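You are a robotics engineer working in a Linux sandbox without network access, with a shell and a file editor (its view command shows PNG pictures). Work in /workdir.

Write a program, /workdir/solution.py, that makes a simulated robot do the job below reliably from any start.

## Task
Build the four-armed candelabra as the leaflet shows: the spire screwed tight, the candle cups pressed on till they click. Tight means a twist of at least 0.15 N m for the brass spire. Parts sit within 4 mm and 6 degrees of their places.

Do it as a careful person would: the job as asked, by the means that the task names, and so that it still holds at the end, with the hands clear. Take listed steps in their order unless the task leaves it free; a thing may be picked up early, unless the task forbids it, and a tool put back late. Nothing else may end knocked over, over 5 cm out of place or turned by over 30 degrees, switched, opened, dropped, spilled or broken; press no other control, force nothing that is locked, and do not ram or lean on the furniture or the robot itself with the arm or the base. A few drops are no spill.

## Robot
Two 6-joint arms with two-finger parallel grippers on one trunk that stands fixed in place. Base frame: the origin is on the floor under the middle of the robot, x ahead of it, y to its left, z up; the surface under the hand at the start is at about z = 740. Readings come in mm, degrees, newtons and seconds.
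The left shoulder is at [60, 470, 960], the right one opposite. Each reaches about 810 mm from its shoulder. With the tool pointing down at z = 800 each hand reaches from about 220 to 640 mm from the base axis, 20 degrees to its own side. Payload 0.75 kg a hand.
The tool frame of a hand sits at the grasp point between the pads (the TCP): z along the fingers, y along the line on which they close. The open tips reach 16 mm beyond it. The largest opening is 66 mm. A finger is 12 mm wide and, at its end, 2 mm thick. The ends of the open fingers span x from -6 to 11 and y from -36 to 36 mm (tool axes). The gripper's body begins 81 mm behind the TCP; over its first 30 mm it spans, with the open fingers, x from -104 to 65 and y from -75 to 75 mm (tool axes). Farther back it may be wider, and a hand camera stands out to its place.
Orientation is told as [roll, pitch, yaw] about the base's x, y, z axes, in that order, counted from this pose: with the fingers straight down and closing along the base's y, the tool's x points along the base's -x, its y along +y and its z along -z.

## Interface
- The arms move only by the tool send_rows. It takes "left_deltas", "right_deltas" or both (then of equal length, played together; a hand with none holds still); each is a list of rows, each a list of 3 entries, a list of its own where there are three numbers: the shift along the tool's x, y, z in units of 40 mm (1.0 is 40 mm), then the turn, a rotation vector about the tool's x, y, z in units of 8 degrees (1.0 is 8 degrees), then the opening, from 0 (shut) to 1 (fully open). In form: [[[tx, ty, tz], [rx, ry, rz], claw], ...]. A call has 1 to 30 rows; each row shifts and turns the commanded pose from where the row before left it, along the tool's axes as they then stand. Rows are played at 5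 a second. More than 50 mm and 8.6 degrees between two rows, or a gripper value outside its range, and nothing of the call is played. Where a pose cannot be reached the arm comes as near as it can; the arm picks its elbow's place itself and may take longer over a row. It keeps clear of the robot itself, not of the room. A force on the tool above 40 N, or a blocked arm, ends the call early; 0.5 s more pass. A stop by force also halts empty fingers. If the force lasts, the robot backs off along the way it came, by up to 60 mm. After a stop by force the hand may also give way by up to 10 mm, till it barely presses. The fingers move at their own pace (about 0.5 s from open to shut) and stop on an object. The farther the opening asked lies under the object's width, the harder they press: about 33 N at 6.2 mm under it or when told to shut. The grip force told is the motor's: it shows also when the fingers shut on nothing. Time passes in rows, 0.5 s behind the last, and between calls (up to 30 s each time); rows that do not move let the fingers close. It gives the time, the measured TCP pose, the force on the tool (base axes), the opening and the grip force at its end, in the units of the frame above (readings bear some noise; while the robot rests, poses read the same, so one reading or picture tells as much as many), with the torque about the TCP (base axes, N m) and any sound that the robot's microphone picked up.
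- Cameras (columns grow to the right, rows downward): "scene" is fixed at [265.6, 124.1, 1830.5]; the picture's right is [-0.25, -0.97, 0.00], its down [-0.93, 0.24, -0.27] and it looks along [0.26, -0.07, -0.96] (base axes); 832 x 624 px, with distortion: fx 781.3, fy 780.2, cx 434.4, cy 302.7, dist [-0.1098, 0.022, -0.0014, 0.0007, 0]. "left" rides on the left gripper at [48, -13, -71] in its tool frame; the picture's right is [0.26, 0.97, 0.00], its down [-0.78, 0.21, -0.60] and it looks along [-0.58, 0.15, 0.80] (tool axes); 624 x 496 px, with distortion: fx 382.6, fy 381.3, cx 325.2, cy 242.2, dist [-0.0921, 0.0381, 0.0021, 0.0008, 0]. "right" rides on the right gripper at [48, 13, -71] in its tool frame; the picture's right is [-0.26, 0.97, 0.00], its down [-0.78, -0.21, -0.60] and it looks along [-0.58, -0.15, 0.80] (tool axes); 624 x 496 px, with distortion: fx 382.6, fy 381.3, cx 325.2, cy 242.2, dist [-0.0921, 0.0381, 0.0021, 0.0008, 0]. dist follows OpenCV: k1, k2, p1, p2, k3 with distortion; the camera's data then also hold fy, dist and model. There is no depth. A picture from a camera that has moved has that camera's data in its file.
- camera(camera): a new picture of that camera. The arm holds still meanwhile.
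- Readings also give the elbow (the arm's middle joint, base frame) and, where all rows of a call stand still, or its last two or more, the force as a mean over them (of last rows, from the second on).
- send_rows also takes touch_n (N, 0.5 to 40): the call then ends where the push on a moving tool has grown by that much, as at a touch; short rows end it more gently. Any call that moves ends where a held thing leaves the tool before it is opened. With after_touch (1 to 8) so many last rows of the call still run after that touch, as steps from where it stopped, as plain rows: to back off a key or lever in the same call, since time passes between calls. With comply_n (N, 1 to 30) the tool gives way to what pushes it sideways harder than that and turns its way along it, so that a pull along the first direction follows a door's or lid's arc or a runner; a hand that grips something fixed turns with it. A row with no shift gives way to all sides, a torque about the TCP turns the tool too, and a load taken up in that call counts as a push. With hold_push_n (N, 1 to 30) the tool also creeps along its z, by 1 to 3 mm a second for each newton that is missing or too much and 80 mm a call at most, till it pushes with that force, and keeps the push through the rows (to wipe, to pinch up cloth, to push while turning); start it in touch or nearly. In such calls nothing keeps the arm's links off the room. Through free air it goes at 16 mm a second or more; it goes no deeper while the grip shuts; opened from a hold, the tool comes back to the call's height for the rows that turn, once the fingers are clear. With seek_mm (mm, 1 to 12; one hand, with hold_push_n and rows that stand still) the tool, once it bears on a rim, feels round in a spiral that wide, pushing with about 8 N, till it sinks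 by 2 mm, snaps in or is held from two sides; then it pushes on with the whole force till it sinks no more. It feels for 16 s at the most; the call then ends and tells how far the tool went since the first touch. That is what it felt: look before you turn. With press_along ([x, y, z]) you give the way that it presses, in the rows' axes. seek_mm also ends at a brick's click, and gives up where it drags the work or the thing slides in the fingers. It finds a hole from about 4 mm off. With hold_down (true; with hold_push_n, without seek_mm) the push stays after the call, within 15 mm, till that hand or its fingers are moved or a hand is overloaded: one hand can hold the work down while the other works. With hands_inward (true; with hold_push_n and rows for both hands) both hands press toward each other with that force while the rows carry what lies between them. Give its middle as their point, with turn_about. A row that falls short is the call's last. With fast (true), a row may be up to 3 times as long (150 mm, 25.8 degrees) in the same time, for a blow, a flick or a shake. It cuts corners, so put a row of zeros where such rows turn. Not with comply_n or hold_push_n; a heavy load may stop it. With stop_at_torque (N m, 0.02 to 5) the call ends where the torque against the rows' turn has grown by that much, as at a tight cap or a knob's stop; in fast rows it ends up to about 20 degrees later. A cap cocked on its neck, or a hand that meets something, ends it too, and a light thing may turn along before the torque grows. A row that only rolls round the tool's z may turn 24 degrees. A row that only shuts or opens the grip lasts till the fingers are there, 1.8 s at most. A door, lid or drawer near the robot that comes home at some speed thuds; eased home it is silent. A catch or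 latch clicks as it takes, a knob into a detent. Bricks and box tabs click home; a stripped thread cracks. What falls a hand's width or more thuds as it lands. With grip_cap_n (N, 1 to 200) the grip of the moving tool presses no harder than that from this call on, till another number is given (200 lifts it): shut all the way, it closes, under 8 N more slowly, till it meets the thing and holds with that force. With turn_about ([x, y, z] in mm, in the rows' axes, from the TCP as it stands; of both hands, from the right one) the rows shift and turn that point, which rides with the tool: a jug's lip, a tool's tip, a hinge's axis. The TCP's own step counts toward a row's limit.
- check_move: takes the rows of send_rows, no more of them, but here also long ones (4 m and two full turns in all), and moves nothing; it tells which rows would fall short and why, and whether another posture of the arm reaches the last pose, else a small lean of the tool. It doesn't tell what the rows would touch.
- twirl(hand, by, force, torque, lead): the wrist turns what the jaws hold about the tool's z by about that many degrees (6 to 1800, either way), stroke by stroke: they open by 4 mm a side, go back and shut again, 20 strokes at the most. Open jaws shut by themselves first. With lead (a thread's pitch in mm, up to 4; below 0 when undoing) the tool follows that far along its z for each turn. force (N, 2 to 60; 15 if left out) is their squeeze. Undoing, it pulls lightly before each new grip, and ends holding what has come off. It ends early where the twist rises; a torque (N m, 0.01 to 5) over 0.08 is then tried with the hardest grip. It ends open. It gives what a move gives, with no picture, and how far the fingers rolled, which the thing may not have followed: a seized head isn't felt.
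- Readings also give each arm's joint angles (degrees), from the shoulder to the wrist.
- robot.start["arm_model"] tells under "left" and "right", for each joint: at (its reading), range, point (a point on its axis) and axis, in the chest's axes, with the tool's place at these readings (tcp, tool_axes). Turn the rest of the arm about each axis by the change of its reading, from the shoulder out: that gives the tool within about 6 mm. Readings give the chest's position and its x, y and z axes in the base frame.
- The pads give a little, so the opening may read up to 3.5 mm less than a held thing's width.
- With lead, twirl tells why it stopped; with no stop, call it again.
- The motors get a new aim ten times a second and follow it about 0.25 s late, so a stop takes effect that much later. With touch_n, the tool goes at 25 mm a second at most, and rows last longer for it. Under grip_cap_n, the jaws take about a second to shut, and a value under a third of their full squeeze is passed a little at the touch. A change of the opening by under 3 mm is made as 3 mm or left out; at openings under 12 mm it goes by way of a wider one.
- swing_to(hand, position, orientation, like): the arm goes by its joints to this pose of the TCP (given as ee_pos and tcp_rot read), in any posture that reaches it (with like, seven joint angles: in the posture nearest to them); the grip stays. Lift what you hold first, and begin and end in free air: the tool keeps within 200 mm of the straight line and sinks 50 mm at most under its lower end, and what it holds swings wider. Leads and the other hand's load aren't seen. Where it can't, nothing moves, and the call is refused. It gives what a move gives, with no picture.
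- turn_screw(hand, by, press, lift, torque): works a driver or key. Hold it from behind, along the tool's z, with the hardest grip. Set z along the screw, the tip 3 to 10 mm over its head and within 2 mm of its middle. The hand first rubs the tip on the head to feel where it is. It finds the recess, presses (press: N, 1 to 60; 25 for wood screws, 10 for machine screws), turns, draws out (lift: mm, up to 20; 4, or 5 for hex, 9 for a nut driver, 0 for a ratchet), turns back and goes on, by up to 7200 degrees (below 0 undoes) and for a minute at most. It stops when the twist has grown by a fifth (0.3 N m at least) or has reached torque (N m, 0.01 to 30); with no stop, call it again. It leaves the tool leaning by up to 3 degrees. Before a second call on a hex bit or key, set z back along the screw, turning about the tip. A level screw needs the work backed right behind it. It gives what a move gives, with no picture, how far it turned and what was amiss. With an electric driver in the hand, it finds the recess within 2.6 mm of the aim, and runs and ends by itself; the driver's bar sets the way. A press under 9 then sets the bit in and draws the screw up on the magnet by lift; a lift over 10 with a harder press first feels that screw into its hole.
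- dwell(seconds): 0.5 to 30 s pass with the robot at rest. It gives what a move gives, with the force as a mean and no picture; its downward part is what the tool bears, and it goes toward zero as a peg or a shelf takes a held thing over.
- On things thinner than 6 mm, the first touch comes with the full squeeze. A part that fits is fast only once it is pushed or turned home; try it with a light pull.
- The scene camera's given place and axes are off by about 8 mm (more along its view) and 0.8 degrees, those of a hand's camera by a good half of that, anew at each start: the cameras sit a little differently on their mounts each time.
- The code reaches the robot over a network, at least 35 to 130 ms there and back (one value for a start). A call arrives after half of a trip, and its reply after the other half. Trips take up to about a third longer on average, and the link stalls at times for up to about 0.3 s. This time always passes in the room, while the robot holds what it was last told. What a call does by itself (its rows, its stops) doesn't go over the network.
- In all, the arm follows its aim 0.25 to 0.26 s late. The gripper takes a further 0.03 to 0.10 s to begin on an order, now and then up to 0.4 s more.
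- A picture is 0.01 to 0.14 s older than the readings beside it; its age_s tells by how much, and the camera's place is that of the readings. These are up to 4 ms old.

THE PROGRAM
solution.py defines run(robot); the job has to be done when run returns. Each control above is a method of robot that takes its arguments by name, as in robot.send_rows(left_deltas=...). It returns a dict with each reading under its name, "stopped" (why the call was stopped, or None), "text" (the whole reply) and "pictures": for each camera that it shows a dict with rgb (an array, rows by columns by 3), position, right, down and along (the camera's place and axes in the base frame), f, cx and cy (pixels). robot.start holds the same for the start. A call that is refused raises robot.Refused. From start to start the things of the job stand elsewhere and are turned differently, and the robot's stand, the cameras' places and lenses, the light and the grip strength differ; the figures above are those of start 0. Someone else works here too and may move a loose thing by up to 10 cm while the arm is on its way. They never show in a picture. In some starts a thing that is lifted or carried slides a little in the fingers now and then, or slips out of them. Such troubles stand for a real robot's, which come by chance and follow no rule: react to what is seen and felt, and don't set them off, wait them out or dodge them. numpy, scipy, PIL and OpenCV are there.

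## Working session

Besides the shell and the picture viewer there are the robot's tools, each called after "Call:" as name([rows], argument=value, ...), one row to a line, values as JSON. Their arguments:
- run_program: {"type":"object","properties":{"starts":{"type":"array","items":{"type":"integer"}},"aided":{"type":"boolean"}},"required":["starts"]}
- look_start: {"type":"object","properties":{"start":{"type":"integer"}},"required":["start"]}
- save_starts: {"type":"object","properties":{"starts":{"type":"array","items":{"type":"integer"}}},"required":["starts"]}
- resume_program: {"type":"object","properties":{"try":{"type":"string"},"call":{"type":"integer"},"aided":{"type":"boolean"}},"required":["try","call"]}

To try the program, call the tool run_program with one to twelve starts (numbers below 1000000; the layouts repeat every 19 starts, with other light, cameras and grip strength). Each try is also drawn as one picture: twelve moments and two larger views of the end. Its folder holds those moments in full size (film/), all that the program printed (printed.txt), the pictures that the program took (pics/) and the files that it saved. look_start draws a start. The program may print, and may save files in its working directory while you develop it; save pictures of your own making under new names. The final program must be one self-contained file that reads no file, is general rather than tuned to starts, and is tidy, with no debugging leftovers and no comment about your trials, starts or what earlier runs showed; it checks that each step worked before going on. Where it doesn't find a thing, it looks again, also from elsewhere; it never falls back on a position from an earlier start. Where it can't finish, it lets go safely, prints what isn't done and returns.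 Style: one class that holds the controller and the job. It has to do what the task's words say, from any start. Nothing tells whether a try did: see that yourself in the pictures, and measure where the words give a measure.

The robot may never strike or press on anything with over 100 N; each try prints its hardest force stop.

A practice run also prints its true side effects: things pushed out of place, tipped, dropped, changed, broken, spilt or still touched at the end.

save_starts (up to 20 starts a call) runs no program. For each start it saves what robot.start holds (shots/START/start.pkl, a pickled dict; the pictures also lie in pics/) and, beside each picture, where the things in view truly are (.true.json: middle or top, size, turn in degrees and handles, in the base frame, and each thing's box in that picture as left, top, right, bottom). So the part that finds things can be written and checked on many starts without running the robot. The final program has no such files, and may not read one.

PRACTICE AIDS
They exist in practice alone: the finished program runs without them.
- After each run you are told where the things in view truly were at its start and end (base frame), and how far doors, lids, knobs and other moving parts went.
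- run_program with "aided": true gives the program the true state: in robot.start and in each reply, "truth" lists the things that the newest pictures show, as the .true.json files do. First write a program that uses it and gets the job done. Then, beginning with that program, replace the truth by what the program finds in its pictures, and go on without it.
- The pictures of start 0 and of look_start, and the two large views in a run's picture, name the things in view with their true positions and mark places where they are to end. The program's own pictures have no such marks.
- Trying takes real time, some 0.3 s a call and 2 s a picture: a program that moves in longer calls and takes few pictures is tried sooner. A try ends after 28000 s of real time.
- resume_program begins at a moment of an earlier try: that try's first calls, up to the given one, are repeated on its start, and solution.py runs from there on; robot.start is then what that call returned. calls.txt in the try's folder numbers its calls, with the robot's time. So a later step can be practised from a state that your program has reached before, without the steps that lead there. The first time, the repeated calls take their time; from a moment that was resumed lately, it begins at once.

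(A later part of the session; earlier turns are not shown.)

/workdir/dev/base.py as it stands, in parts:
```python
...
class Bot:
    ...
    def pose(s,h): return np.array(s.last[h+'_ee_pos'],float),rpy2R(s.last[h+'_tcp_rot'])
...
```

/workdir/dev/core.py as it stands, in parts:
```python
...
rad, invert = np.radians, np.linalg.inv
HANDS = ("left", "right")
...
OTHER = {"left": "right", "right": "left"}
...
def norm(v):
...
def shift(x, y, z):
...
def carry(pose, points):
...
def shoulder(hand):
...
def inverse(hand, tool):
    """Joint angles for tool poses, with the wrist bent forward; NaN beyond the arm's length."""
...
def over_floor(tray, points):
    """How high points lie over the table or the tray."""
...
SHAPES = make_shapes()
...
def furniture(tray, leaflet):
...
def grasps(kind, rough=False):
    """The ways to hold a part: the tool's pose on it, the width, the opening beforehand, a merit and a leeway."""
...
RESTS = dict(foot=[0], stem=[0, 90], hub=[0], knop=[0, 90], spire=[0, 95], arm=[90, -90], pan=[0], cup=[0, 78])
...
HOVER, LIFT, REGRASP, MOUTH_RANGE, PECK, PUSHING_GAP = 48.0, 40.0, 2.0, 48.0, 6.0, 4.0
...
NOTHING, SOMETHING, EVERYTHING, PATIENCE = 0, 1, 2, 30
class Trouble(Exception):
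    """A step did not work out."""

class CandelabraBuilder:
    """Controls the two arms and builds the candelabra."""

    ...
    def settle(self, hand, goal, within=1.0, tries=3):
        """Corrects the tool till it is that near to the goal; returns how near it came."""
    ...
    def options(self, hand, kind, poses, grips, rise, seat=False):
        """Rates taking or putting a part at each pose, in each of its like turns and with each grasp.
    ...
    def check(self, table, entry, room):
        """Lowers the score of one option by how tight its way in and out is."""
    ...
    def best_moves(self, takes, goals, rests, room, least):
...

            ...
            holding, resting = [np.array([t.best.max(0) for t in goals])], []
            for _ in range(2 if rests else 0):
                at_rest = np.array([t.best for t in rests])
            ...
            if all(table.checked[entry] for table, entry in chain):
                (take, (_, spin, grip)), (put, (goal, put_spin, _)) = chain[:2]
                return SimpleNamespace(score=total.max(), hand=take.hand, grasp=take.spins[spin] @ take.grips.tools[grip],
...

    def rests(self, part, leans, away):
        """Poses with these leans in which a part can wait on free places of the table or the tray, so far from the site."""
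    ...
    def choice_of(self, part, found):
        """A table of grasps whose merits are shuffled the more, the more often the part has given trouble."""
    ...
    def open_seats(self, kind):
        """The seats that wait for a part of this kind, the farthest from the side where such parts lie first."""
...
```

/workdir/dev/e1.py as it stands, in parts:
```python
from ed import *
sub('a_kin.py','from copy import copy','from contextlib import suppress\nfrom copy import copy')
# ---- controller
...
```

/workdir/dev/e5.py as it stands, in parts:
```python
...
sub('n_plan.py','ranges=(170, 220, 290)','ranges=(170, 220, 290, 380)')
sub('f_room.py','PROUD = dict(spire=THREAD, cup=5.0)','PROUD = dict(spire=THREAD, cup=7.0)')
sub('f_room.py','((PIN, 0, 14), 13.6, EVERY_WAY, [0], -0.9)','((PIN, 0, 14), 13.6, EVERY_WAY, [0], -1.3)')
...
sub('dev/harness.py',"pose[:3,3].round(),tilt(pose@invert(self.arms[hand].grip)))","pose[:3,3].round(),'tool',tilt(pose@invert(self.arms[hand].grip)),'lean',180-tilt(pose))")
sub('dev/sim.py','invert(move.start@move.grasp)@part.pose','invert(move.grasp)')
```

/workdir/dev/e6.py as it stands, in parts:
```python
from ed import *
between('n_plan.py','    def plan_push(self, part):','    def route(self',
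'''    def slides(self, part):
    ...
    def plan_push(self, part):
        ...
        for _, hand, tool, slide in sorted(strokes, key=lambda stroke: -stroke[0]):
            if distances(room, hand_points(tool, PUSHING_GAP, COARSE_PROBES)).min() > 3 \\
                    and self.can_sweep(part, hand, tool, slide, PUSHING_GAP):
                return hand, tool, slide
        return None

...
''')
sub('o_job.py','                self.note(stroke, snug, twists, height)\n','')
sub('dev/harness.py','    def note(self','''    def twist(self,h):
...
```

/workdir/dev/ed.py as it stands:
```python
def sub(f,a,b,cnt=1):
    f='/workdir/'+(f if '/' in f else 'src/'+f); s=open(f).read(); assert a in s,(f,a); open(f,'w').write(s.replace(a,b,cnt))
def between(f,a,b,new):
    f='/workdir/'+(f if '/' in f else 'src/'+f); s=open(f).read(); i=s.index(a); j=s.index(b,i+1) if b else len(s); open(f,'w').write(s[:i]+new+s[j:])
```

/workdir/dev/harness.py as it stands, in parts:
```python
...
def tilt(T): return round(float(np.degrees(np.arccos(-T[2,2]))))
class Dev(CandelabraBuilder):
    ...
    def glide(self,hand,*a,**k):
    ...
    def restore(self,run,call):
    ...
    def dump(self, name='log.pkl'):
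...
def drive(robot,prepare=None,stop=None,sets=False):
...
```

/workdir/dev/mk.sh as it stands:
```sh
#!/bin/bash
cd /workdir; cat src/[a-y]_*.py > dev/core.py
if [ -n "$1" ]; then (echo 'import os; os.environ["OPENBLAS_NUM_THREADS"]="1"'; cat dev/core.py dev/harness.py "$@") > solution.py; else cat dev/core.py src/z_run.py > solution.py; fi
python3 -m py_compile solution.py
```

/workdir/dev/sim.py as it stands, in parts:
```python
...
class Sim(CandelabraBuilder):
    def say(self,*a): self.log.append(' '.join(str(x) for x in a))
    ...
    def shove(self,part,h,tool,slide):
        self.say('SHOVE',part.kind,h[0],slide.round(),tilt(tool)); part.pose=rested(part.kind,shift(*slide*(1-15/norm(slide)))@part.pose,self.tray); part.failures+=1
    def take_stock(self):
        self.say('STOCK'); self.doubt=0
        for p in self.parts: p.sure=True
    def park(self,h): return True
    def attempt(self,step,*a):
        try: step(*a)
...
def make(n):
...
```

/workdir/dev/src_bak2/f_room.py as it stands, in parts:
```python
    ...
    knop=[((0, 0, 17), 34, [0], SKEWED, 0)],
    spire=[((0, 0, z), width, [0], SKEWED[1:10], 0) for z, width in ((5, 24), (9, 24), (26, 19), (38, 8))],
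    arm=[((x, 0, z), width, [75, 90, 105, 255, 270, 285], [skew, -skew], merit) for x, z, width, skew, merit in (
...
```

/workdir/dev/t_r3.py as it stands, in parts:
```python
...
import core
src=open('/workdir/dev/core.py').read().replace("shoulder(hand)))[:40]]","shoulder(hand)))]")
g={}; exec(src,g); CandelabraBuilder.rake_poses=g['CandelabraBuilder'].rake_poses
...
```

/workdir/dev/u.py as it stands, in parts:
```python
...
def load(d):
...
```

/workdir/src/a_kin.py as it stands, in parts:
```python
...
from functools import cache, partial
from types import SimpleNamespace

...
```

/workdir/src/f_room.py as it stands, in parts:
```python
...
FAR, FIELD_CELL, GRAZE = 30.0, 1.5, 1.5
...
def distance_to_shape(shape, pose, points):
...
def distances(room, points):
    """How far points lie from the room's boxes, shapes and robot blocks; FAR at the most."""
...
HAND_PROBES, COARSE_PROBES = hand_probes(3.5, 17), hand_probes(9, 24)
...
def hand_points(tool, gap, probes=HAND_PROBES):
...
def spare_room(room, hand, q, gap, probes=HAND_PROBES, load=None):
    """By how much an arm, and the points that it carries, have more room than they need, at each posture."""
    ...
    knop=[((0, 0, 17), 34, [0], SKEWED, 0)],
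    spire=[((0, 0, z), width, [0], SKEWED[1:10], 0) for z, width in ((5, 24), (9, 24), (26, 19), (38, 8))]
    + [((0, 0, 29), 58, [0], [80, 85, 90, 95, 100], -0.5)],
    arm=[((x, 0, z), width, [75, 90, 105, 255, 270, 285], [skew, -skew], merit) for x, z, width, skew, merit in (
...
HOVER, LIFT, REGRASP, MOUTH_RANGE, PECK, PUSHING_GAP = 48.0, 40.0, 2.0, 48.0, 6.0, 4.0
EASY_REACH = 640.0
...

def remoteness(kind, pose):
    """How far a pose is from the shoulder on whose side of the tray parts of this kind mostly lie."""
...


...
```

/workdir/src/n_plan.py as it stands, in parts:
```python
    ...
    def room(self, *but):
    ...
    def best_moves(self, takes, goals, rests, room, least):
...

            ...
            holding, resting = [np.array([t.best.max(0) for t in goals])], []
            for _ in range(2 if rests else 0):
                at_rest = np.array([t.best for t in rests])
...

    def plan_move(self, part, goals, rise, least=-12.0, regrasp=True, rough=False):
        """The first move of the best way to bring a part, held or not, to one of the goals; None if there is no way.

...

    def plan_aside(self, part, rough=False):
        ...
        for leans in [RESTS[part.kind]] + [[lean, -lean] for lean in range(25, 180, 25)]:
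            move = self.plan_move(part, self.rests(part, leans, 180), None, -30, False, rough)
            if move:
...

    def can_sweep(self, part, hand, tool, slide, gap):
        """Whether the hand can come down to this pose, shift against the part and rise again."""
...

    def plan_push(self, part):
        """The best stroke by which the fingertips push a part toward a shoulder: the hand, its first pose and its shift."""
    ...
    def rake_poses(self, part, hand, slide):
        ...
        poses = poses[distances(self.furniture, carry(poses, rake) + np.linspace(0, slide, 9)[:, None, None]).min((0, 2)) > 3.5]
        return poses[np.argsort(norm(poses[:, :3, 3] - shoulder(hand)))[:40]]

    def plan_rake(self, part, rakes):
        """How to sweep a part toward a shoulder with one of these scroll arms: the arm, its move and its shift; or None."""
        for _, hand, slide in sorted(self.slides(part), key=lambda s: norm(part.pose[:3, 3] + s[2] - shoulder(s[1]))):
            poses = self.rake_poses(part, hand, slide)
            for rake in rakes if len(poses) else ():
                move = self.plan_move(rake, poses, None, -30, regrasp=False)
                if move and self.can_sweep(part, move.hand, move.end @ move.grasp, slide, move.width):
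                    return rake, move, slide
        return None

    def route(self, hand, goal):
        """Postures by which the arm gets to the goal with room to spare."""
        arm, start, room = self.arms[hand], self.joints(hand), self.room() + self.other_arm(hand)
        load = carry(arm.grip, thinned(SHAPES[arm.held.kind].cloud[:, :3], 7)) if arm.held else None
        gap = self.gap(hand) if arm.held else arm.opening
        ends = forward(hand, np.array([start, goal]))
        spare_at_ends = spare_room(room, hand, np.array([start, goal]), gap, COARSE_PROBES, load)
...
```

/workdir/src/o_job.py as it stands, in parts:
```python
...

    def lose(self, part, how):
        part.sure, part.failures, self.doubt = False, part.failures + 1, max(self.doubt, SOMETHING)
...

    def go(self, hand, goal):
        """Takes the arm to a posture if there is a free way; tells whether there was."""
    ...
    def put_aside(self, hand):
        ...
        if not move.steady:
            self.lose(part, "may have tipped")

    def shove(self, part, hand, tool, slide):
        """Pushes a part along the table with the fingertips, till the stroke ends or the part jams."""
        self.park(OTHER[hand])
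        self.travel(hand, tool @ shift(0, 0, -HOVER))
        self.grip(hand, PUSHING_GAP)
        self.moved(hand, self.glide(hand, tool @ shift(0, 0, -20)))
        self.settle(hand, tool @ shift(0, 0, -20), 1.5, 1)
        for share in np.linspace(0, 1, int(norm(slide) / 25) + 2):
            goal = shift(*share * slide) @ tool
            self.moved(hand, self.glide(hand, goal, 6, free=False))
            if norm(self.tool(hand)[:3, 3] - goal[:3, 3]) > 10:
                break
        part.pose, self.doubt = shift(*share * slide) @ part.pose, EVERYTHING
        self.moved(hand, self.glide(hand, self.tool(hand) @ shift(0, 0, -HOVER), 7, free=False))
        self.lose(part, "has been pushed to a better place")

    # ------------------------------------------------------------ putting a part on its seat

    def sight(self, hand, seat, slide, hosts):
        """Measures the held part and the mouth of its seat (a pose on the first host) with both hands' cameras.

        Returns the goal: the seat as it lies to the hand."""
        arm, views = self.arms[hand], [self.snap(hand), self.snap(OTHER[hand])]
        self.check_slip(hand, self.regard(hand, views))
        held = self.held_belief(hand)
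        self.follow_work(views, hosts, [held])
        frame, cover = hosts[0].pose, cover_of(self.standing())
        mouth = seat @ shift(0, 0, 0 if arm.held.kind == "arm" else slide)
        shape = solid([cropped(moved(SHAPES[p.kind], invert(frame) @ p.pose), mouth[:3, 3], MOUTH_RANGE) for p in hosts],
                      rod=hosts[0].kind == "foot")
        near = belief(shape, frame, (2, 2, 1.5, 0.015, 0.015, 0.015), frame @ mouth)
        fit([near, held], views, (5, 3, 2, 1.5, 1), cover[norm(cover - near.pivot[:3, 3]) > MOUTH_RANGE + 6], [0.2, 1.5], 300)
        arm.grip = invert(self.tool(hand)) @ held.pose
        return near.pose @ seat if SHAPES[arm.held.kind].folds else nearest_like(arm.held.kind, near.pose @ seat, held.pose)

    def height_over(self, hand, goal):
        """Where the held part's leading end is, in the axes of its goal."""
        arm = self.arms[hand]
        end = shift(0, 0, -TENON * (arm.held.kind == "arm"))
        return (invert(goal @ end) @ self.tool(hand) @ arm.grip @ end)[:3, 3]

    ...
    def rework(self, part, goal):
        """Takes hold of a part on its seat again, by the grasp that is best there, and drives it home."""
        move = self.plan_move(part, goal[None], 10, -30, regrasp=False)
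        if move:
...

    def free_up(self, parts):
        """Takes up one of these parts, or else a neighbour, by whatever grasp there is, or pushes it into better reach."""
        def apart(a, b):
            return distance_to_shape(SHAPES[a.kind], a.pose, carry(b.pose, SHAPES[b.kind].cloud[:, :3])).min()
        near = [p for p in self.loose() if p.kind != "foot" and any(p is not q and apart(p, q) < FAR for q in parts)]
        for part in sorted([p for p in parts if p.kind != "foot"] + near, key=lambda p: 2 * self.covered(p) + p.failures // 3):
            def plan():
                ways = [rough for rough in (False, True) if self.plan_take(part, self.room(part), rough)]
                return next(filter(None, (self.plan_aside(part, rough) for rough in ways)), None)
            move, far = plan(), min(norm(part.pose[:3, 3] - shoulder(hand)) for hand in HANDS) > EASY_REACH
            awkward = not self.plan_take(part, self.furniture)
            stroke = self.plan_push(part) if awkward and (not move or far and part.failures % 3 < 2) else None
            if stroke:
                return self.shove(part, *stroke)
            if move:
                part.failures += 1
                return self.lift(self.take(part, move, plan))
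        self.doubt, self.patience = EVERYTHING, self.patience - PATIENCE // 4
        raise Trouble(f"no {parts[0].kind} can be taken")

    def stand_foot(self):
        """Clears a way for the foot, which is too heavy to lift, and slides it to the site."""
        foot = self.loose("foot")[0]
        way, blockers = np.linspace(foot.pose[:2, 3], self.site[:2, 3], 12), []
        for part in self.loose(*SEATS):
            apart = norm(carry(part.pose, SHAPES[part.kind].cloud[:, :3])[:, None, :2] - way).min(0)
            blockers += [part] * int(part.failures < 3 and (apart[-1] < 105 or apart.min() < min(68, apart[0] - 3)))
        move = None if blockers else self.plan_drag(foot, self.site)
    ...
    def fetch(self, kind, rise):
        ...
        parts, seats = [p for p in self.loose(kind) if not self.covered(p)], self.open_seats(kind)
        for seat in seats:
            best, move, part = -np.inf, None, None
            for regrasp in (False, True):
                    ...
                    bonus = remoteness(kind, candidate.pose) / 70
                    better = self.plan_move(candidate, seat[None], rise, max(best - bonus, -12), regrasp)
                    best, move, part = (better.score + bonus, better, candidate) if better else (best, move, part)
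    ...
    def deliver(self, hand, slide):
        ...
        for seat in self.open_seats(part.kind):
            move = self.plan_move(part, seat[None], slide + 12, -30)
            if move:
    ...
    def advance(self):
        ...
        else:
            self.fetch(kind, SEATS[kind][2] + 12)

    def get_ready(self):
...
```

```bash
cd /workdir && cat > dev/e7.py <<'E'
from ed import *
between('n_plan.py','    def can_sweep(self','    def plan_push(self',
'''    def can_sweep(self, hand, tool, slide, gap, part, rake=None):
        """Whether the hand can come down to this pose, shift against the part and rise again."""
        up, along = shift(0, 0, np.array([HOVER, 28, 12, 0])), shift(*np.linspace(0, slide, 16).T) @ tool
        q = inverse(hand, np.concatenate([up @ tool, along, up @ along[-1]]))
        return (self.ease(hand, q).min() > -np.inf and spare_room(self.room(rake), hand, q[:4], gap).min() > 3
                and spare_room(self.room(part, rake), hand, q[4:], gap).min() > 3)

''')
sub('n_plan.py','''            if distances(room, hand_points(tool, PUSHING_GAP, COARSE_PROBES)).min() > 3 \\
                    and self.can_sweep(part, hand, tool, slide, PUSHING_GAP):
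''','''            free = distances(room, hand_points(tool, PUSHING_GAP, COARSE_PROBES)).min() > 3
            if free and self.can_sweep(hand, tool, slide, PUSHING_GAP, part):
''')
sub('n_plan.py','shoulder(hand)))[:40]]','shoulder(hand)))[:400]]')
between('n_plan.py','    def plan_rake(self','    def route(self',
'''    def plan_rake(self, part, rakes):
        """The move by which one of these scroll arms comes behind a part to sweep it toward a shoulder; None if there is none."""
        for _, hand, slide in sorted(self.slides(part), key=lambda s: norm(part.pose[:3, 3] + s[2] - shoulder(s[1]))):
            behind = self.rake_poses(part, hand, slide)
            for rake in rakes:
                poses = behind
                for _ in range(8):
                    move = len(poses) and self.plan_move(rake, poses, None, -30, regrasp=False)
                    if not move:
                        break
                    if self.can_sweep(move.hand, move.end @ move.grasp, slide, move.width, part, rake):
                        return SimpleNamespace(**vars(move), rake=rake, slide=slide)
                    poses = np.delete(poses, move.goal, 0)
        return None

''')
between('o_job.py','    def lose(self','    def go(self',
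'''    def forget(self, part, doubt=SOMETHING):
        """Notes that a part has to be looked for."""
        part.sure, part.failures, self.doubt = False, part.failures + 1, max(self.doubt, doubt)
        if part is self.pending:
            self.pending, self.built = None, self.built[:-1]

    def lose(self, part, how):
        self.forget(part)
        raise Trouble(f"the {part.kind} {how}")

''')
sub('o_job.py','self.lose(part, "may have tipped")','self.forget(part)')
between('o_job.py','    def shove(self','    # ------------------------------------------------------------ putting a part',
'''    def shove(self, part, hand, tool, slide):
        """Comes down behind a part and pushes it along the table, till the stroke ends or the part jams."""
        self.moved(hand, self.glide(hand, shift(0, 0, 28) @ tool))
        self.settle(hand, shift(0, 0, 28) @ tool, 1.5, 1)
        self.forget(part, EVERYTHING)
        for share in np.linspace(0, 1, int(norm(slide) / 25) + 2):
            goal = shift(*share * slide) @ tool
            self.moved(hand, self.glide(hand, goal, 6, free=False))
            if norm(self.tool(hand)[:3, 3] - goal[:3, 3]) > 10:
                break
        part.pose = shift(*share * slide) @ part.pose
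        self.moved(hand, self.glide(hand, shift(0, 0, HOVER) @ self.tool(hand), 7, free=False))

    def push_nearer(self, part):
        """Pushes a part toward a shoulder with the fingertips; tells whether there was a way to."""
        stroke = self.plan_push(part)
        if stroke:
            hand, tool, slide = stroke
            self.park(OTHER[hand])
            self.travel(hand, shift(0, 0, HOVER) @ tool)
            self.grip(hand, PUSHING_GAP)
            self.shove(part, hand, tool, slide)
        return bool(stroke)

    def rake_nearer(self, part):
        """Sweeps a part beyond the fingers' reach toward a shoulder with a scroll arm; tells whether there was a way to."""
        move = self.plan_rake(part, [p for p in self.loose("arm") if p is not part and not self.covered(p)])
        if not move:
            return False
        rake = move.rake
        hand = self.take(rake, move, lambda: self.plan_rake(part, [rake]))
        self.lift(hand)
        move = self.plan_rake(part, [rake])
        if not move:
            raise Trouble(f"the scroll arm, as it is held, does not reach behind the {part.kind}")
        self.travel(hand, shift(0, 0, HOVER) @ move.end @ move.grasp)
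        self.check_slip(hand, self.inspect(hand))
        self.shove(part, hand, move.end @ invert(self.arms[hand].grip), move.slide)
        return True

''')
between('o_job.py','    def free_up(self','    def stand_foot(self',
'''    def free_up(self, parts):
        """Takes up one of these parts, or else a neighbour, by whatever grasp there is, or brings it into better reach."""
        def apart(a, b):
            return distance_to_shape(SHAPES[a.kind], a.pose, carry(b.pose, SHAPES[b.kind].cloud[:, :3])).min()
        near = [p for p in self.loose() if p.kind != "foot" and any(p is not q and apart(p, q) < FAR for q in parts)]
        for part in sorted([p for p in parts if p.kind != "foot"] + near, key=lambda p: 2 * self.covered(p) + p.failures // 3):
            def plan():
                ways = [rough for rough in (False, True) if self.plan_take(part, self.room(part), rough)]
                return next(filter(None, (self.plan_aside(part, rough) for rough in ways)), None)
            move, far, awkward = plan(), is_far(part), not self.plan_take(part, self.furniture)
            if awkward and (not move or far and part.failures % 3 < 2) and self.push_nearer(part):
                return
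            if awkward and far and (not move or part.failures > 2) and self.rake_nearer(part):
                return
            if move:
                part.failures += 1
                return self.lift(self.take(part, move, plan))
        self.doubt, self.patience = EVERYTHING, self.patience - PATIENCE // 4
        raise Trouble(f"no {parts[0].kind} can be taken")

    def gather(self):
        """Brings a cup or pan that no grasp reaches nearer, while there is still a scroll arm to rake with; tells whether it did."""
        stranded = [p for p in self.loose("pan", "cup") if is_far(p) and p.failures < 3
                    and not any(self.plan_take(p, self.furniture, rough) for rough in (False, True))]
        return any(self.push_nearer(part) or self.rake_nearer(part) for part in stranded)

''')
sub('o_job.py','''        else:
            self.fetch(kind, SEATS[kind][2] + 12)''','''        elif kind != "arm" or not self.gather():
            self.fetch(kind, SEATS[kind][2] + 12)''')
sub('f_room.py','''def remoteness(''','''def is_far(part):
    return min(norm(part.pose[:3, 3] - shoulder(hand)) for hand in HANDS) > EASY_REACH


def remoteness(''')
sub('f_room.py''','''(38, 8))]
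    + [((0, 0, 29), 58, [0], [80, 85, 90, 95, 100], -0.5)],''','''(38, 8))],''')
sub('dev/sim.py','''part.failures+=1
''','''part.failures+=1
        if self.arms[h].held: self.arms[h].held.pose=shift(*slide)@shift(0,0,HOVER)@tool@self.arms[h].grip; self.say('RAKED')
    def travel(self,*a): pass
    def grip(self,*a): pass
    def inspect(self,*a): return 0
''')
E
cd dev && python3 e7.py && cd .. && bash dev/mk.sh && cd dev && (timeout 550 python3 sim.py 5 > /tmp/s5.txt & timeout 550 python3 sim.py 11 > /tmp/s11.txt; wait; cat /tmp/s5.txt /tmp/s11.txt)
```

```text
The candelabra is built.
5 53s stem:l0.8 | hub:l0.5 | knop:l0.6 | arm:l-1.5 SHOVE spire l [  2. 140.   0.] 43 RAKED >(346,317) STOCK SHOVE spire l [  2. 147.   0.] 30 spire:l-3.7 >(276,305) spire:l-1.7 >(290,140) spire:l0.2 | arm:l-1.0P | arm:l-0.5P | arm:l-3.7P >(533,311U) arm:l-0.6P | arm:l-2.6P >(533,311U) arm:l0.4 | pan:r0.6 | pan:r0.8 | pan:r0.9 | pan:r0.9 | cup:r0.4 | cup:r-0.6 | cup:r0.6 | cup:r-1.7 >(326,-284) cup:r0.7 |
Not done: 1 x arm not built in; 4 x pan not built in; 4 x cup not built in
11 249s clear arm stem:l-1.0 >(352,309) stem:l0.7 | hub:l0.4 | knop:r0.5 | cup:r0.5 >(335,-300) arm:r-2.0 SHOVE spire r [  -0. -140.   -0.] 53 RAKED >(517,-86) SHOVE spire r [  -0. -147.   -0.] 30 spire:r-0.1(rough) >(262,-133) spire:r-1.6 >(290,-140) spire:r0.3 | arm:r-3.2P | arm:l-0.9P | arm:l-1.1P | arm:r-2.2 >(511,-78) arm:r-2.0 >(511,-78) arm:r-2.5 >(511,-78) arm:r-3.8 >(511,-78) arm:r-2.6 >(511,-78) arm:r-1.8 >(511,-78) arm:r-3.4 >(511,-78) arm:r-0.9 >(511,-78) arm:r-2.3 >(511,-78) arm:r-2.8 >(511,-78) arm:r-2.4 >(511,-78) arm:r-2.6 >(511,-78) arm:r-1.9 >(511,-78) arm:r-1.3 >(511,-78) arm:r-3.0 >(511,-78)
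```

```bash
cd /workdir/dev && cat > t_r4.py <<'E'
from sim import *
b=make(30)
while sum(p.kind=='arm' for p in b.built)<3: b.attempt(b.advance)
print(' '.join(b.log))
pickle.dump({k:v for k,v in b.__dict__.items() if k!='furniture'},open('/tmp/b30.pkl','wb'))
for p in b.loose(): print(p.kind,p.pose[:3,3].round(),p.failures,b.covered(p))
print([s[:3,3].round() for s in b.open_seats('arm')])
E
timeout 550 python3 t_r4.py
```

```text
clear arm stem:l-1.0 >(352,309) stem:l0.7 | hub:l0.4 | knop:r0.5 | cup:r0.5 >(335,-300) arm:r-2.0 SHOVE spire r [  -0. -140.   -0.] 53 RAKED >(517,-86) SHOVE spire r [  -0. -147.   -0.] 30 spire:r-0.1(rough) >(262,-133) spire:r-1.6 >(290,-140) spire:r0.3 | arm:r-3.2P | arm:l-0.9P | arm:l-1.1P |
cup [ 617. -363.  756.] 0 False
arm [517. -86. 762.] 0 False
pan [ 536. -294.  763.] 0 False
pan [ 536. -384.  763.] 0 False
pan [ 451. -294.  762.] 0 False
pan [ 451. -383.  762.] 0 False
cup [ 335. -300.  741.] 1 False
cup [ 611. -543.  754.] 0 False
cup [672. -97. 753.] 0 False
[array([323.,  38., 868.])]
```

```bash
cd /workdir/dev && cat > t_r5.py <<'E'
from sim import *
b=Sim.__new__(Sim); b.__dict__.update(pickle.load(open('/tmp/b30.pkl','rb'))); b.furniture=furniture(b.tray,b.leaflet)
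p=b.loose('arm')[0]; seat=b.open_seats('arm')[0]; print(seat.round(2)); print([(q.kind,q.pose[:3,3].round()) for q in b.built])
grips=b.choice_of(p,grasps('arm')); room=b.room(p)
for h in HANDS:
    T=b.options(h,'arm',seat[None],grips,34,True); idx=np.flatnonzero(T.best[0]>-np.inf)
    for g in idx: b.check(T,(0,0,g),room)
    ok=np.flatnonzero(T.best[0]>-np.inf); print(h,len(idx),len(ok),np.sort((T.best[0]+grips.merits)[ok])[::-1][:10])
    for g in ok[np.argsort(-(T.best[0]+grips.merits)[ok])][:6]: print('   ',grips.tools[g][:3,3].round(),grips.tools[g][:3,2].round(2),grips.tools[g][:3,1].round(2))
print(b.plan_move(p,seat[None],34,-30))
R=b.rests(p,RESTS['arm'],100); print(np.unique(R[:,:3,3].round(-1),axis=0).shape,[r[:3,3].round() for r in R if r[2,2]>.99])
E
timeout 550 python3 t_r5.py
```

```text
[[  0.1  -1.   -0.  322.7]
 [  1.    0.1  -0.   37.8]
 [  0.   -0.    1.  868.5]
 [  0.    0.    0.    1. ]]
[('foot', array([320.,   9., 742.])), ('stem', array([320.,   9., 776.])), ('hub', array([320.,   9., 842.])), ('knop', array([319.,   9., 882.])), ('spire', array([319.,   9., 916.])), ('arm', array([316., -20., 868.])), ('arm', array([348.,   6., 868.])), ('arm', array([291.,  12., 868.]))]
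left 1775 956 [0.7 0.7 0.5 0.5 0.5 0.5 0.5 0.4 0.4 0.4]
    [ 4. -0. 21.] [-0.9  0.  -0.5] [ 0. -1. -0.]
    [ 7.  0. 15.] [-0.9  0.  -0.5] [0. 1. 0.]
    [ 9.  0. 12.] [-1.  0. -0.] [0. 1. 0.]
    [ 7.  0. 17.] [-0.8  0.  -0.6] [0. 1. 0.]
    [ 3. -0. 21.] [-0.8  0.  -0.6] [ 0. -1. -0.]
    [ 8. -0. 20.] [-1.   0.  -0.2] [ 0. -1. -0.]
right 848 10 [-0.8 -0.8 -0.8 -1.  -1.  -1.  -1.  -1.1 -1.7 -1.8]
    [71.  1. 26.] [ 0.3 -0.2 -0.9] [ 0.5  0.9 -0. ]
    [73. -0. 21.] [ 0.3 -0.2 -0.9] [ 0.5  0.9 -0. ]
    [72.  0. 23.] [ 0.3 -0.2 -0.9] [ 0.5  0.9 -0. ]
    [66.  3. 24.] [ 0.3 -0.2 -0.9] [-0.5 -0.9  0. ]
    [67.  3. 21.] [ 0.3 -0.2 -0.9] [-0.5 -0.9  0. ]
    [74. -1. 17.] [ 0.3 -0.2 -0.9] [ 0.5  0.9 -0. ]
None
(130, 3) [array([522.,  70., 788.]), array([522.,  70., 788.]), array([522., 120., 789.]), array([522., 120., 789.]), array([523., 170., 789.]), array([523., 170., 789.]), array([523., 220., 789.]), array([523., 220., 789.])]
```

```bash
cd /workdir/dev && cat > t_r6.py <<'E'
from sim import *
b=Sim.__new__(Sim); b.__dict__.update(pickle.load(open('/tmp/b30.pkl','rb'))); b.furniture=furniture(b.tray,b.leaflet)
p=b.loose('arm')[0]; seat=b.open_seats('arm')[0]; room=b.room(p); print(p.pose.round(2), SHAPES['arm'].reach)
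R=b.rests(p,RESTS['arm'],100); M=carry(R,SHAPES['arm'].middle[None])[:,0]; keys=np.unique((M[:,:2]/5).round()*5,axis=0)
grips=b.choice_of(p,grasps('arm'))
T={h:b.options(h,'arm',R,grips,LIFT) for h in HANDS}; K={h:b.options(h,'arm',p.pose[None],grips,LIFT) for h in HANDS}; G={h:b.options(h,'arm',seat[None],grips,34,True) for h in HANDS}
for h in HANDS:
    for X in (K[h],G[h]):
        for g in np.flatnonzero(X.best[0]>-np.inf): b.check(X,(0,0,g),room)
    print(h,'take',np.sum(K[h].best>-np.inf),'seat',np.sum(G[h].best>-np.inf))
for k in keys:
    I=np.flatnonzero(norm(M[:,:2]-k)<4)
    print(k,len(I),{h:int((T[h].best[I]>-np.inf).sum()) for h in HANDS},'right brings',((T['right'].best[I]+K['right'].best)>-np.inf).any(1).sum(),'left to seat',((T['left'].best[I]+G['left'].best)>-np.inf).any(1).sum())
E
timeout 550 python3 t_r6.py
```

```text
[[  0.5  -0.    0.9 516.6]
 [  0.9   0.   -0.5 -86.2]
 [  0.    1.    0.  762.1]
 [  0.    0.    0.    1. ]] 52.217490957155974
left take 0 seat 956
right take 1 seat 10
[ 275. -320.] 48 {'left': 0, 'right': 3301} right brings 22 left to seat 0
[ 290. -180.] 48 {'left': 412, 'right': 3390} right brings 20 left to seat 7
[290. 160.] 48 {'left': 3481, 'right': 637} right brings 5 left to seat 24
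[335. 280.] 48 {'left': 3346, 'right': 0} right brings 0 left to seat 24
[485.   0.] 48 {'left': 6291, 'right': 6308} right brings 9 left to seat 15
[485.  70.] 1 {'left': 1061, 'right': 295} right brings 0 left to seat 1
[485. 120.] 1 {'left': 1258, 'right': 138} right brings 0 left to seat 1
[485. 170.] 1 {'left': 1360, 'right': 26} right brings 0 left to seat 1
[485. 220.] 1 {'left': 1475, 'right': 0} right brings 0 left to seat 1
[560.  70.] 1 {'left': 540, 'right': 65} right brings 0 left to seat 1
[560. 120.] 1 {'left': 689, 'right': 9} right brings 0 left to seat 1
[560. 170.] 1 {'left': 837, 'right': 0} right brings 0 left to seat 1
[560. 220.] 1 {'left': 1124, 'right': 0} right brings 0 left to seat 1
```

```bash
cd /workdir/dev && cat >> t_r6.py <<'E'
g=np.flatnonzero(K['right'].best[0]>-np.inf)[0]; print(grips.tools[g].round(2),grips.openings[g],K['right'].best[0,g]+grips.merits[g], tilt(p.pose@grips.tools[g]))
X=T['right']
for i in np.flatnonzero(X.best[:,g]>-np.inf):
    s=X.score[i,0,g]; b.check(X,(i,0,g),room); tool=R[i]@grips.tools[g]; q=inverse('right',tool)
    print(M[i].round(),round(s,1),X.score[i,0,g].round(1),spare_room(room,'right',q[None],grips.openings[g]).round(1),end=' | ')
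print(over_floor(b.tray,carry(p.pose,SHAPES['arm'].cloud[:,:3])).min(), over_floor(b.tray,carry(R[0],SHAPES['arm'].cloud[:,:3])).min())
print(spare_room(room,'right',inverse('right',p.pose@grips.tools[g])[None],grips.openings[g]))
E
timeout 550 python3 t_r6.py | tail -9; grep -n "def rested" -A14 ../src/*.py; grep -n "def over_floor" -A8 ../src/*.py
```

```text
[560. 120.] 1 {'left': 689, 'right': 9} right brings 0 left to seat 1
[560. 170.] 1 {'left': 837, 'right': 0} right brings 0 left to seat 1
[560. 220.] 1 {'left': 1124, 'right': 0} right brings 0 left to seat 1
[[ 0.   1.   0.2 -3.2]
 [-0.2  0.3 -0.9 11.9]
 [-1.  -0.   0.2  7.9]
 [ 0.   0.   0.   1. ]] 29.417627937987465 -1.253419705378581 18
[ 275. -320.  749.] -0.9 -inf [-21.8] | [ 275. -320.  749.] -1.2 -inf [-24.5] | [ 275. -320.  749.] -1.3 -inf [-28.] | [ 275. -320.  749.] -1.3 -inf [-36.3] | [ 275. -320.  749.] -1.1 -inf [-0.1] | [ 275. -320.  749.] -0.8 -1.6 [0.8] | [ 275. -320.  749.] -0.6 -1.4 [0.8] | [ 275. -320.  749.] -0.4 -1.2 [0.7] | [ 275. -320.  748.] -0.3 -1.1 [0.6] | [ 275. -320.  748.] -0.2 -1.1 [0.5] | [ 275. -320.  748.] -0.2 -inf [-3.] | [ 275. -320.  748.] -0.2 -inf [-3.6] | [ 275. -320.  748.] -0.2 -inf [-3.] | [ 275. -320.  748.] -0.2 -inf [-3.6] | [ 275. -320.  748.] -0.2 -1.1 [0.1] | [ 275. -320.  748.] -0.2 -1.1 [0.3] | [ 275. -320.  748.] -0.2 -1.1 [0.3] | [ 275. -320.  748.] -0.2 -1.1 [0.4] | [ 275. -320.  748.] -0.2 -1.1 [0.5] | [ 275. -320.  748.] -0.3 -inf [-9.1] | [ 275. -320.  748.] -0.4 -inf [-16.7] | [ 275. -320.  749.] -0.6 -inf [-29.3] | [ 290. -180.  749.] -0.6 -inf [-16.1] | [ 290. -180.  749.] -0.6 -inf [-12.] | [ 290. -180.  749.] -0.9 -inf [-4.] | [ 290. -180.  749.] -0.8 -1.6 [0.8] | [ 290. -180.  749.] -0.5 -1.3 [0.8] | [ 290. -180.  749.] -0.4 -1.2 [0.7] | [ 290. -180.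  749.] -0.3 -1.1 [0.6] | [ 290. -180.  749.] -0.2 -1.0 [0.5] | [ 290. -180.  749.] -0.2 -1.0 [0.4] | [ 290. -180.  749.] -0.1 -inf [-5.6] | [ 290. -180.  749.] -0.1 -inf [-9.] | [ 290. -180.  749.] -0.1 -inf [-6.9] | [ 290. -180.  749.] -0.1 -inf [0.2] | [ 290. -180.  749.] -0.1 -inf [-9.] | [ 290. -180.  749.] -0.1 -inf [-6.9] | [ 290. -180.  749.] -0.1 -inf [-5.6] | [ 290. -180.  749.] -0.1 -inf [-5.6] | [ 290. -180.  749.] -0.2 -inf [0.2] | [ 290. -180.  749.] -0.3 -inf [-6.4] | [ 290. -180.  749.] -0.6 -inf [-9.8] | [290. 160. 750.] -0.5 -inf [-9.] | [290. 160. 750.] -0.3 -inf [-0.9] | [290. 160. 750.] -0.3 -inf [-7.5] | [290. 160. 750.] -0.3 -inf [-9.] | [290. 160. 750.] -0.4 -inf [-7.5] | [485.   0. 762.] -0.3 -inf [-9.] | [485.   0. 762.] -0.2 -inf [-9.] | [485.   0. 762.] -0.2 -inf [-9.] | [485.   0. 762.] -0.2 -inf [-7.5] | [485.   0. 762.] -0.2 -inf [-4.5] | [485.   0. 762.] -0.2 -inf [-2.5] | [485.   0. 762.] -0.2 -inf [-4.3] | [485.   0. 762.] -0.2 -1.2 [0.8] | [485.   0. 762.] -0.8 -1.6 [0.7] | -0.8834622681279143 -0.8779101924170618
[1.]
../src/e_find.py:168:def rested(kind, pose, tray):
../src/e_find.py-169-    """The pose moved up or down onto the floor."""
../src/e_find.py-170-    return shift(0, 0, -np.percentile(over_floor(tray, carry(pose, SHAPES[kind].cloud[:, :3])), 0.3)) @ pose
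../src/e_find.py-171-
../src/e_find.py-172-
../src/e_find.py-173-def look_alikes(part):
../src/e_find.py-174-    """Poses at which a part looks much the same as at its own."""
../src/e_find.py-175-    if part.kind == "foot":
../src/e_find.py-176-        return part.pose @ turn(2, rad([0, 22.5, 45, 67.5]))
../src/e_find.py-177-    waist = shift(0, 0, dict(hub=13.4, pan=9, knop=17, stem=30, cup=25).get(part.kind, 0))
../src/e_find.py-178-    return [part.pose] + [part.pose @ waist @ turn(0, np.pi) @ invert(waist)] * bool(waist[2, 3])
../src/e_find.py-179-
../src/e_find.py-180-
../src/e_find.py-181-def find_parts(views, wanted, volume, low, known, tray, least_merit):
../src/e_find.py-182-    """Looks for so many parts of each kind in the volume, apart from the known ones."""
../src/e_find.py:149:def over_floor(tray, points):
../src/e_find.py-150-    """How high points lie over the table or the tray."""
../src/e_find.py-151-    local = carry(invert(tray), points)
../src/e_find.py-152-    return local[..., 2] - FELT * np.all(np.abs(local[..., :2]) < TRAY_HALF, -1)
../src/e_find.py-153-
../src/e_find.py-154-
../src/e_find.py-155-def judge(kind, pose, views, cover, tray, spans=(3, 2), budget=110):
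../src/e_find.py-156-    """A part fitted from this guess, with a merit that tells how well it explains the pictures."""
../src/e_find.py-157-    shape = SHAPES[kind]
```

```bash
cd /workdir/dev && cat > t_r7.py <<'E'
from sim import *
b=Sim.__new__(Sim); b.__dict__.update(pickle.load(open('/tmp/b30.pkl','rb'))); b.furniture=furniture(b.tray,b.leaflet)
p=b.loose('arm')[0]; seat=b.open_seats('arm')[0]
for L in (2,3,4,5):
    src=open('/workdir/dev/core.py').read().replace("range(2 if rests else 0)",f"range({L} if rests else 0)").replace("(take, (_, spin, grip)), (put","print([(t.hand,t.poses[e[0],0,:3,3].round().tolist(),round(float(t.score[e]),1)) for t,e in chain]); (take, (_, spin, grip)), (put")
    g={}; exec(src,g); Sim.best_moves=g['CandelabraBuilder'].best_moves
    t=time.time(); m=b.plan_move(p,seat[None],34,-30); print(L,m and m.score,time.time()-t)
E
timeout 550 python3 t_r7.py
```

```text
[('right', [517.0, -86.0, 762.0], -0.9), ('right', [517.0, -86.0, 762.0], -0.9)]
2 None 9.45456838607788
[('right', [517.0, -86.0, 762.0], -0.9), ('right', [517.0, -86.0, 762.0], -0.9)]
[('right', [517.0, -86.0, 762.0], -0.9), ('right', [303.0, -294.0, 748.0], -1.1), ('right', [303.0, -294.0, 748.0], -0.6), ('right', [327.0, 148.0, 750.0], -1.1), ('left', [327.0, 148.0, 750.0], -1.0), ('left', [523.0, 220.0, 789.0], -0.5), ('left', [523.0, 220.0, 789.0], -0.1), ('left', [323.0, 38.0, 868.0], -0.0)]
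3 -14.448045404050793 30.223602294921875
[('right', [517.0, -86.0, 762.0], -0.9), ('right', [517.0, -86.0, 762.0], -0.9)]
[('right', [517.0, -86.0, 762.0], -0.9), ('right', [303.0, -294.0, 748.0], -1.1), ('right', [303.0, -294.0, 748.0], -0.6), ('right', [327.0, 148.0, 750.0], -1.1), ('left', [327.0, 148.0, 750.0], -1.0), ('left', [523.0, 220.0, 789.0], -0.5), ('left', [523.0, 220.0, 789.0], -0.1), ('left', [323.0, 38.0, 868.0], -0.0)]
4 -14.448045404050793 44.54138231277466
[('right', [517.0, -86.0, 762.0], -0.9), ('right', [517.0, -86.0, 762.0], -0.9)]
[('right', [517.0, -86.0, 762.0], -0.9), ('right', [303.0, -294.0, 748.0], -1.1), ('right', [303.0, -294.0, 748.0], -0.6), ('right', [327.0, 148.0, 750.0], -1.1), ('left', [327.0, 148.0, 750.0], -1.0), ('left', [523.0, 220.0, 789.0], -0.5), ('left', [523.0, 220.0, 789.0], -0.1), ('left', [323.0, 38.0, 868.0], -0.0)]
5 -14.448045404050793 45.47842311859131
```

```bash
cd /workdir && cat > dev/e8.py <<'E'
from ed import *
sub('n_plan.py','for _ in range(2 if rests else 0):','for _ in range(int(np.clip(-least / 6, 2, 4)) if rests else 0):')
sub('n_plan.py','def plan_move(self, part, goals, rise, least=-12.0, regrasp=True, rough=False):','def plan_move(self, part, goals, rise, least=-30, regrasp=True, rough=False):')
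sub('o_job.py','''        for seat in seats:
            best, move, part''','''        for least, seat in product((-12, -26), seats):
            best, move, part''')
sub('o_job.py','max(best - bonus, -12)','max(best - bonus, least)')
sub('o_job.py','self.plan_move(part, seat[None], slide + 12, -30)','self.plan_move(part, seat[None], slide + 12)')
sub('o_job.py','self.plan_move(part, goal[None], 10, -30, regrasp=False)','self.plan_move(part, goal[None], 10, regrasp=False)')
sub('n_plan.py','self.plan_move(rake, poses, None, -30, regrasp=False)','self.plan_move(rake, poses, None, regrasp=False)')
sub('n_plan.py','self.plan_move(part, self.rests(part, leans, 180), None, -30, False, rough)','self.plan_move(part, self.rests(part, leans, 180), None, regrasp=False, rough=rough)')
sub('a_kin.py','from types import','from itertools import product\nfrom types import')
E
cd dev && python3 e8.py && cd .. && cat > dev/r1.py <<'E'
def run(robot):
    call={24:('032_start24',258),30:('032_start30',263)}[START]
    drive(robot,prepare=lambda b:b.restore(*call),stop=lambda b:b.troubles>=5 or len(b.built)>=6 and not b.pending)
E
(echo 'START=24'; cat dev/r1.py) > /tmp/r.py && bash dev/mk.sh /tmp/r.py
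```

```text
(no output)
```

Call:
resume_program(try="032_start24", call=258, aided=true)

```text
start 24: the program ran to its end; ended at 1447 s after 502 calls; force stops 0; side effects: none; picture: runs/034_start24/film.png
truly, at the start (base frame, mm): candelabra foot middle [412.0, -12.0, 845.0], turned -39.0 degrees; baluster stem middle [575.0, 352.0, 785.0], turned 42.0 degrees; four-way hub middle [606.0, 231.0, 772.0], turned -45.0 degrees; copper knop middle [550.0, 124.0, 769.0], turned 3.0 degrees; scroll arm middle [492.0, 336.0, 760.0], turned -134.0 degrees; drip pan middle [451.0, -194.0, 765.0], turned -90.0 degrees; scroll arm middle [484.0, 271.0, 794.0], turned 180.0 degrees; drip pan middle [451.0, -284.0, 765.0], turned -90.0 degrees; scroll arm middle [483.0, 221.0, 794.0], turned 180.0 degrees; drip pan middle [536.0, -194.0, 765.0], turned -90.0 degrees; scroll arm middle [435.0, 172.0, 758.0], turned 21.0 degrees; drip pan middle [536.0, -284.0, 765.0], turned -90.0 degrees; brass spire middle [668.0, 85.0, 753.0], turned -55.0 degrees; candle cup middle [611.0, -70.0, 765.0], turned -24.0 degrees; candle cup middle [687.0, -190.0, 753.0], turned -131.0 degrees; candle cup middle [662.0, -298.0, 759.0], turned 27.0 degrees
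truly, at the end (base frame, mm): candelabra foot middle [325.0, 21.0, 833.0], turned 3.0 degrees; baluster stem middle [325.0, 20.0, 807.0], turned 8.0 degrees; four-way hub middle [325.0, 21.0, 860.0], turned -84.0 degrees; copper knop middle [325.0, 21.0, 897.0], turned 41.0 degrees; scroll arm middle [323.0, 283.0, 748.0], turned -99.0 degrees; drip pan middle [451.0, -194.0, 765.0], turned -90.0 degrees; scroll arm middle [332.0, -45.0, 876.0], turned -84.0 degrees; drip pan middle [451.0, -284.0, 765.0], turned -90.0 degrees; scroll arm middle [483.0, 221.0, 794.0], turned -180.0 degrees; drip pan middle [536.0, -194.0, 765.0], turned -90.0 degrees; scroll arm middle [435.0, 172.0, 758.0], turned 21.0 degrees; drip pan middle [536.0, -284.0, 765.0], turned -90.0 degrees; brass spire middle [325.0, 21.0, 943.0], turned -154.0 degrees; candle cup middle [611.0, -70.0, 765.0], turned -23.0 degrees; candle cup middle [687.0, -190.0, 753.0], turned -131.0 degrees; candle cup middle [662.0, -298.0, 759.0], turned 28.0 degrees
```

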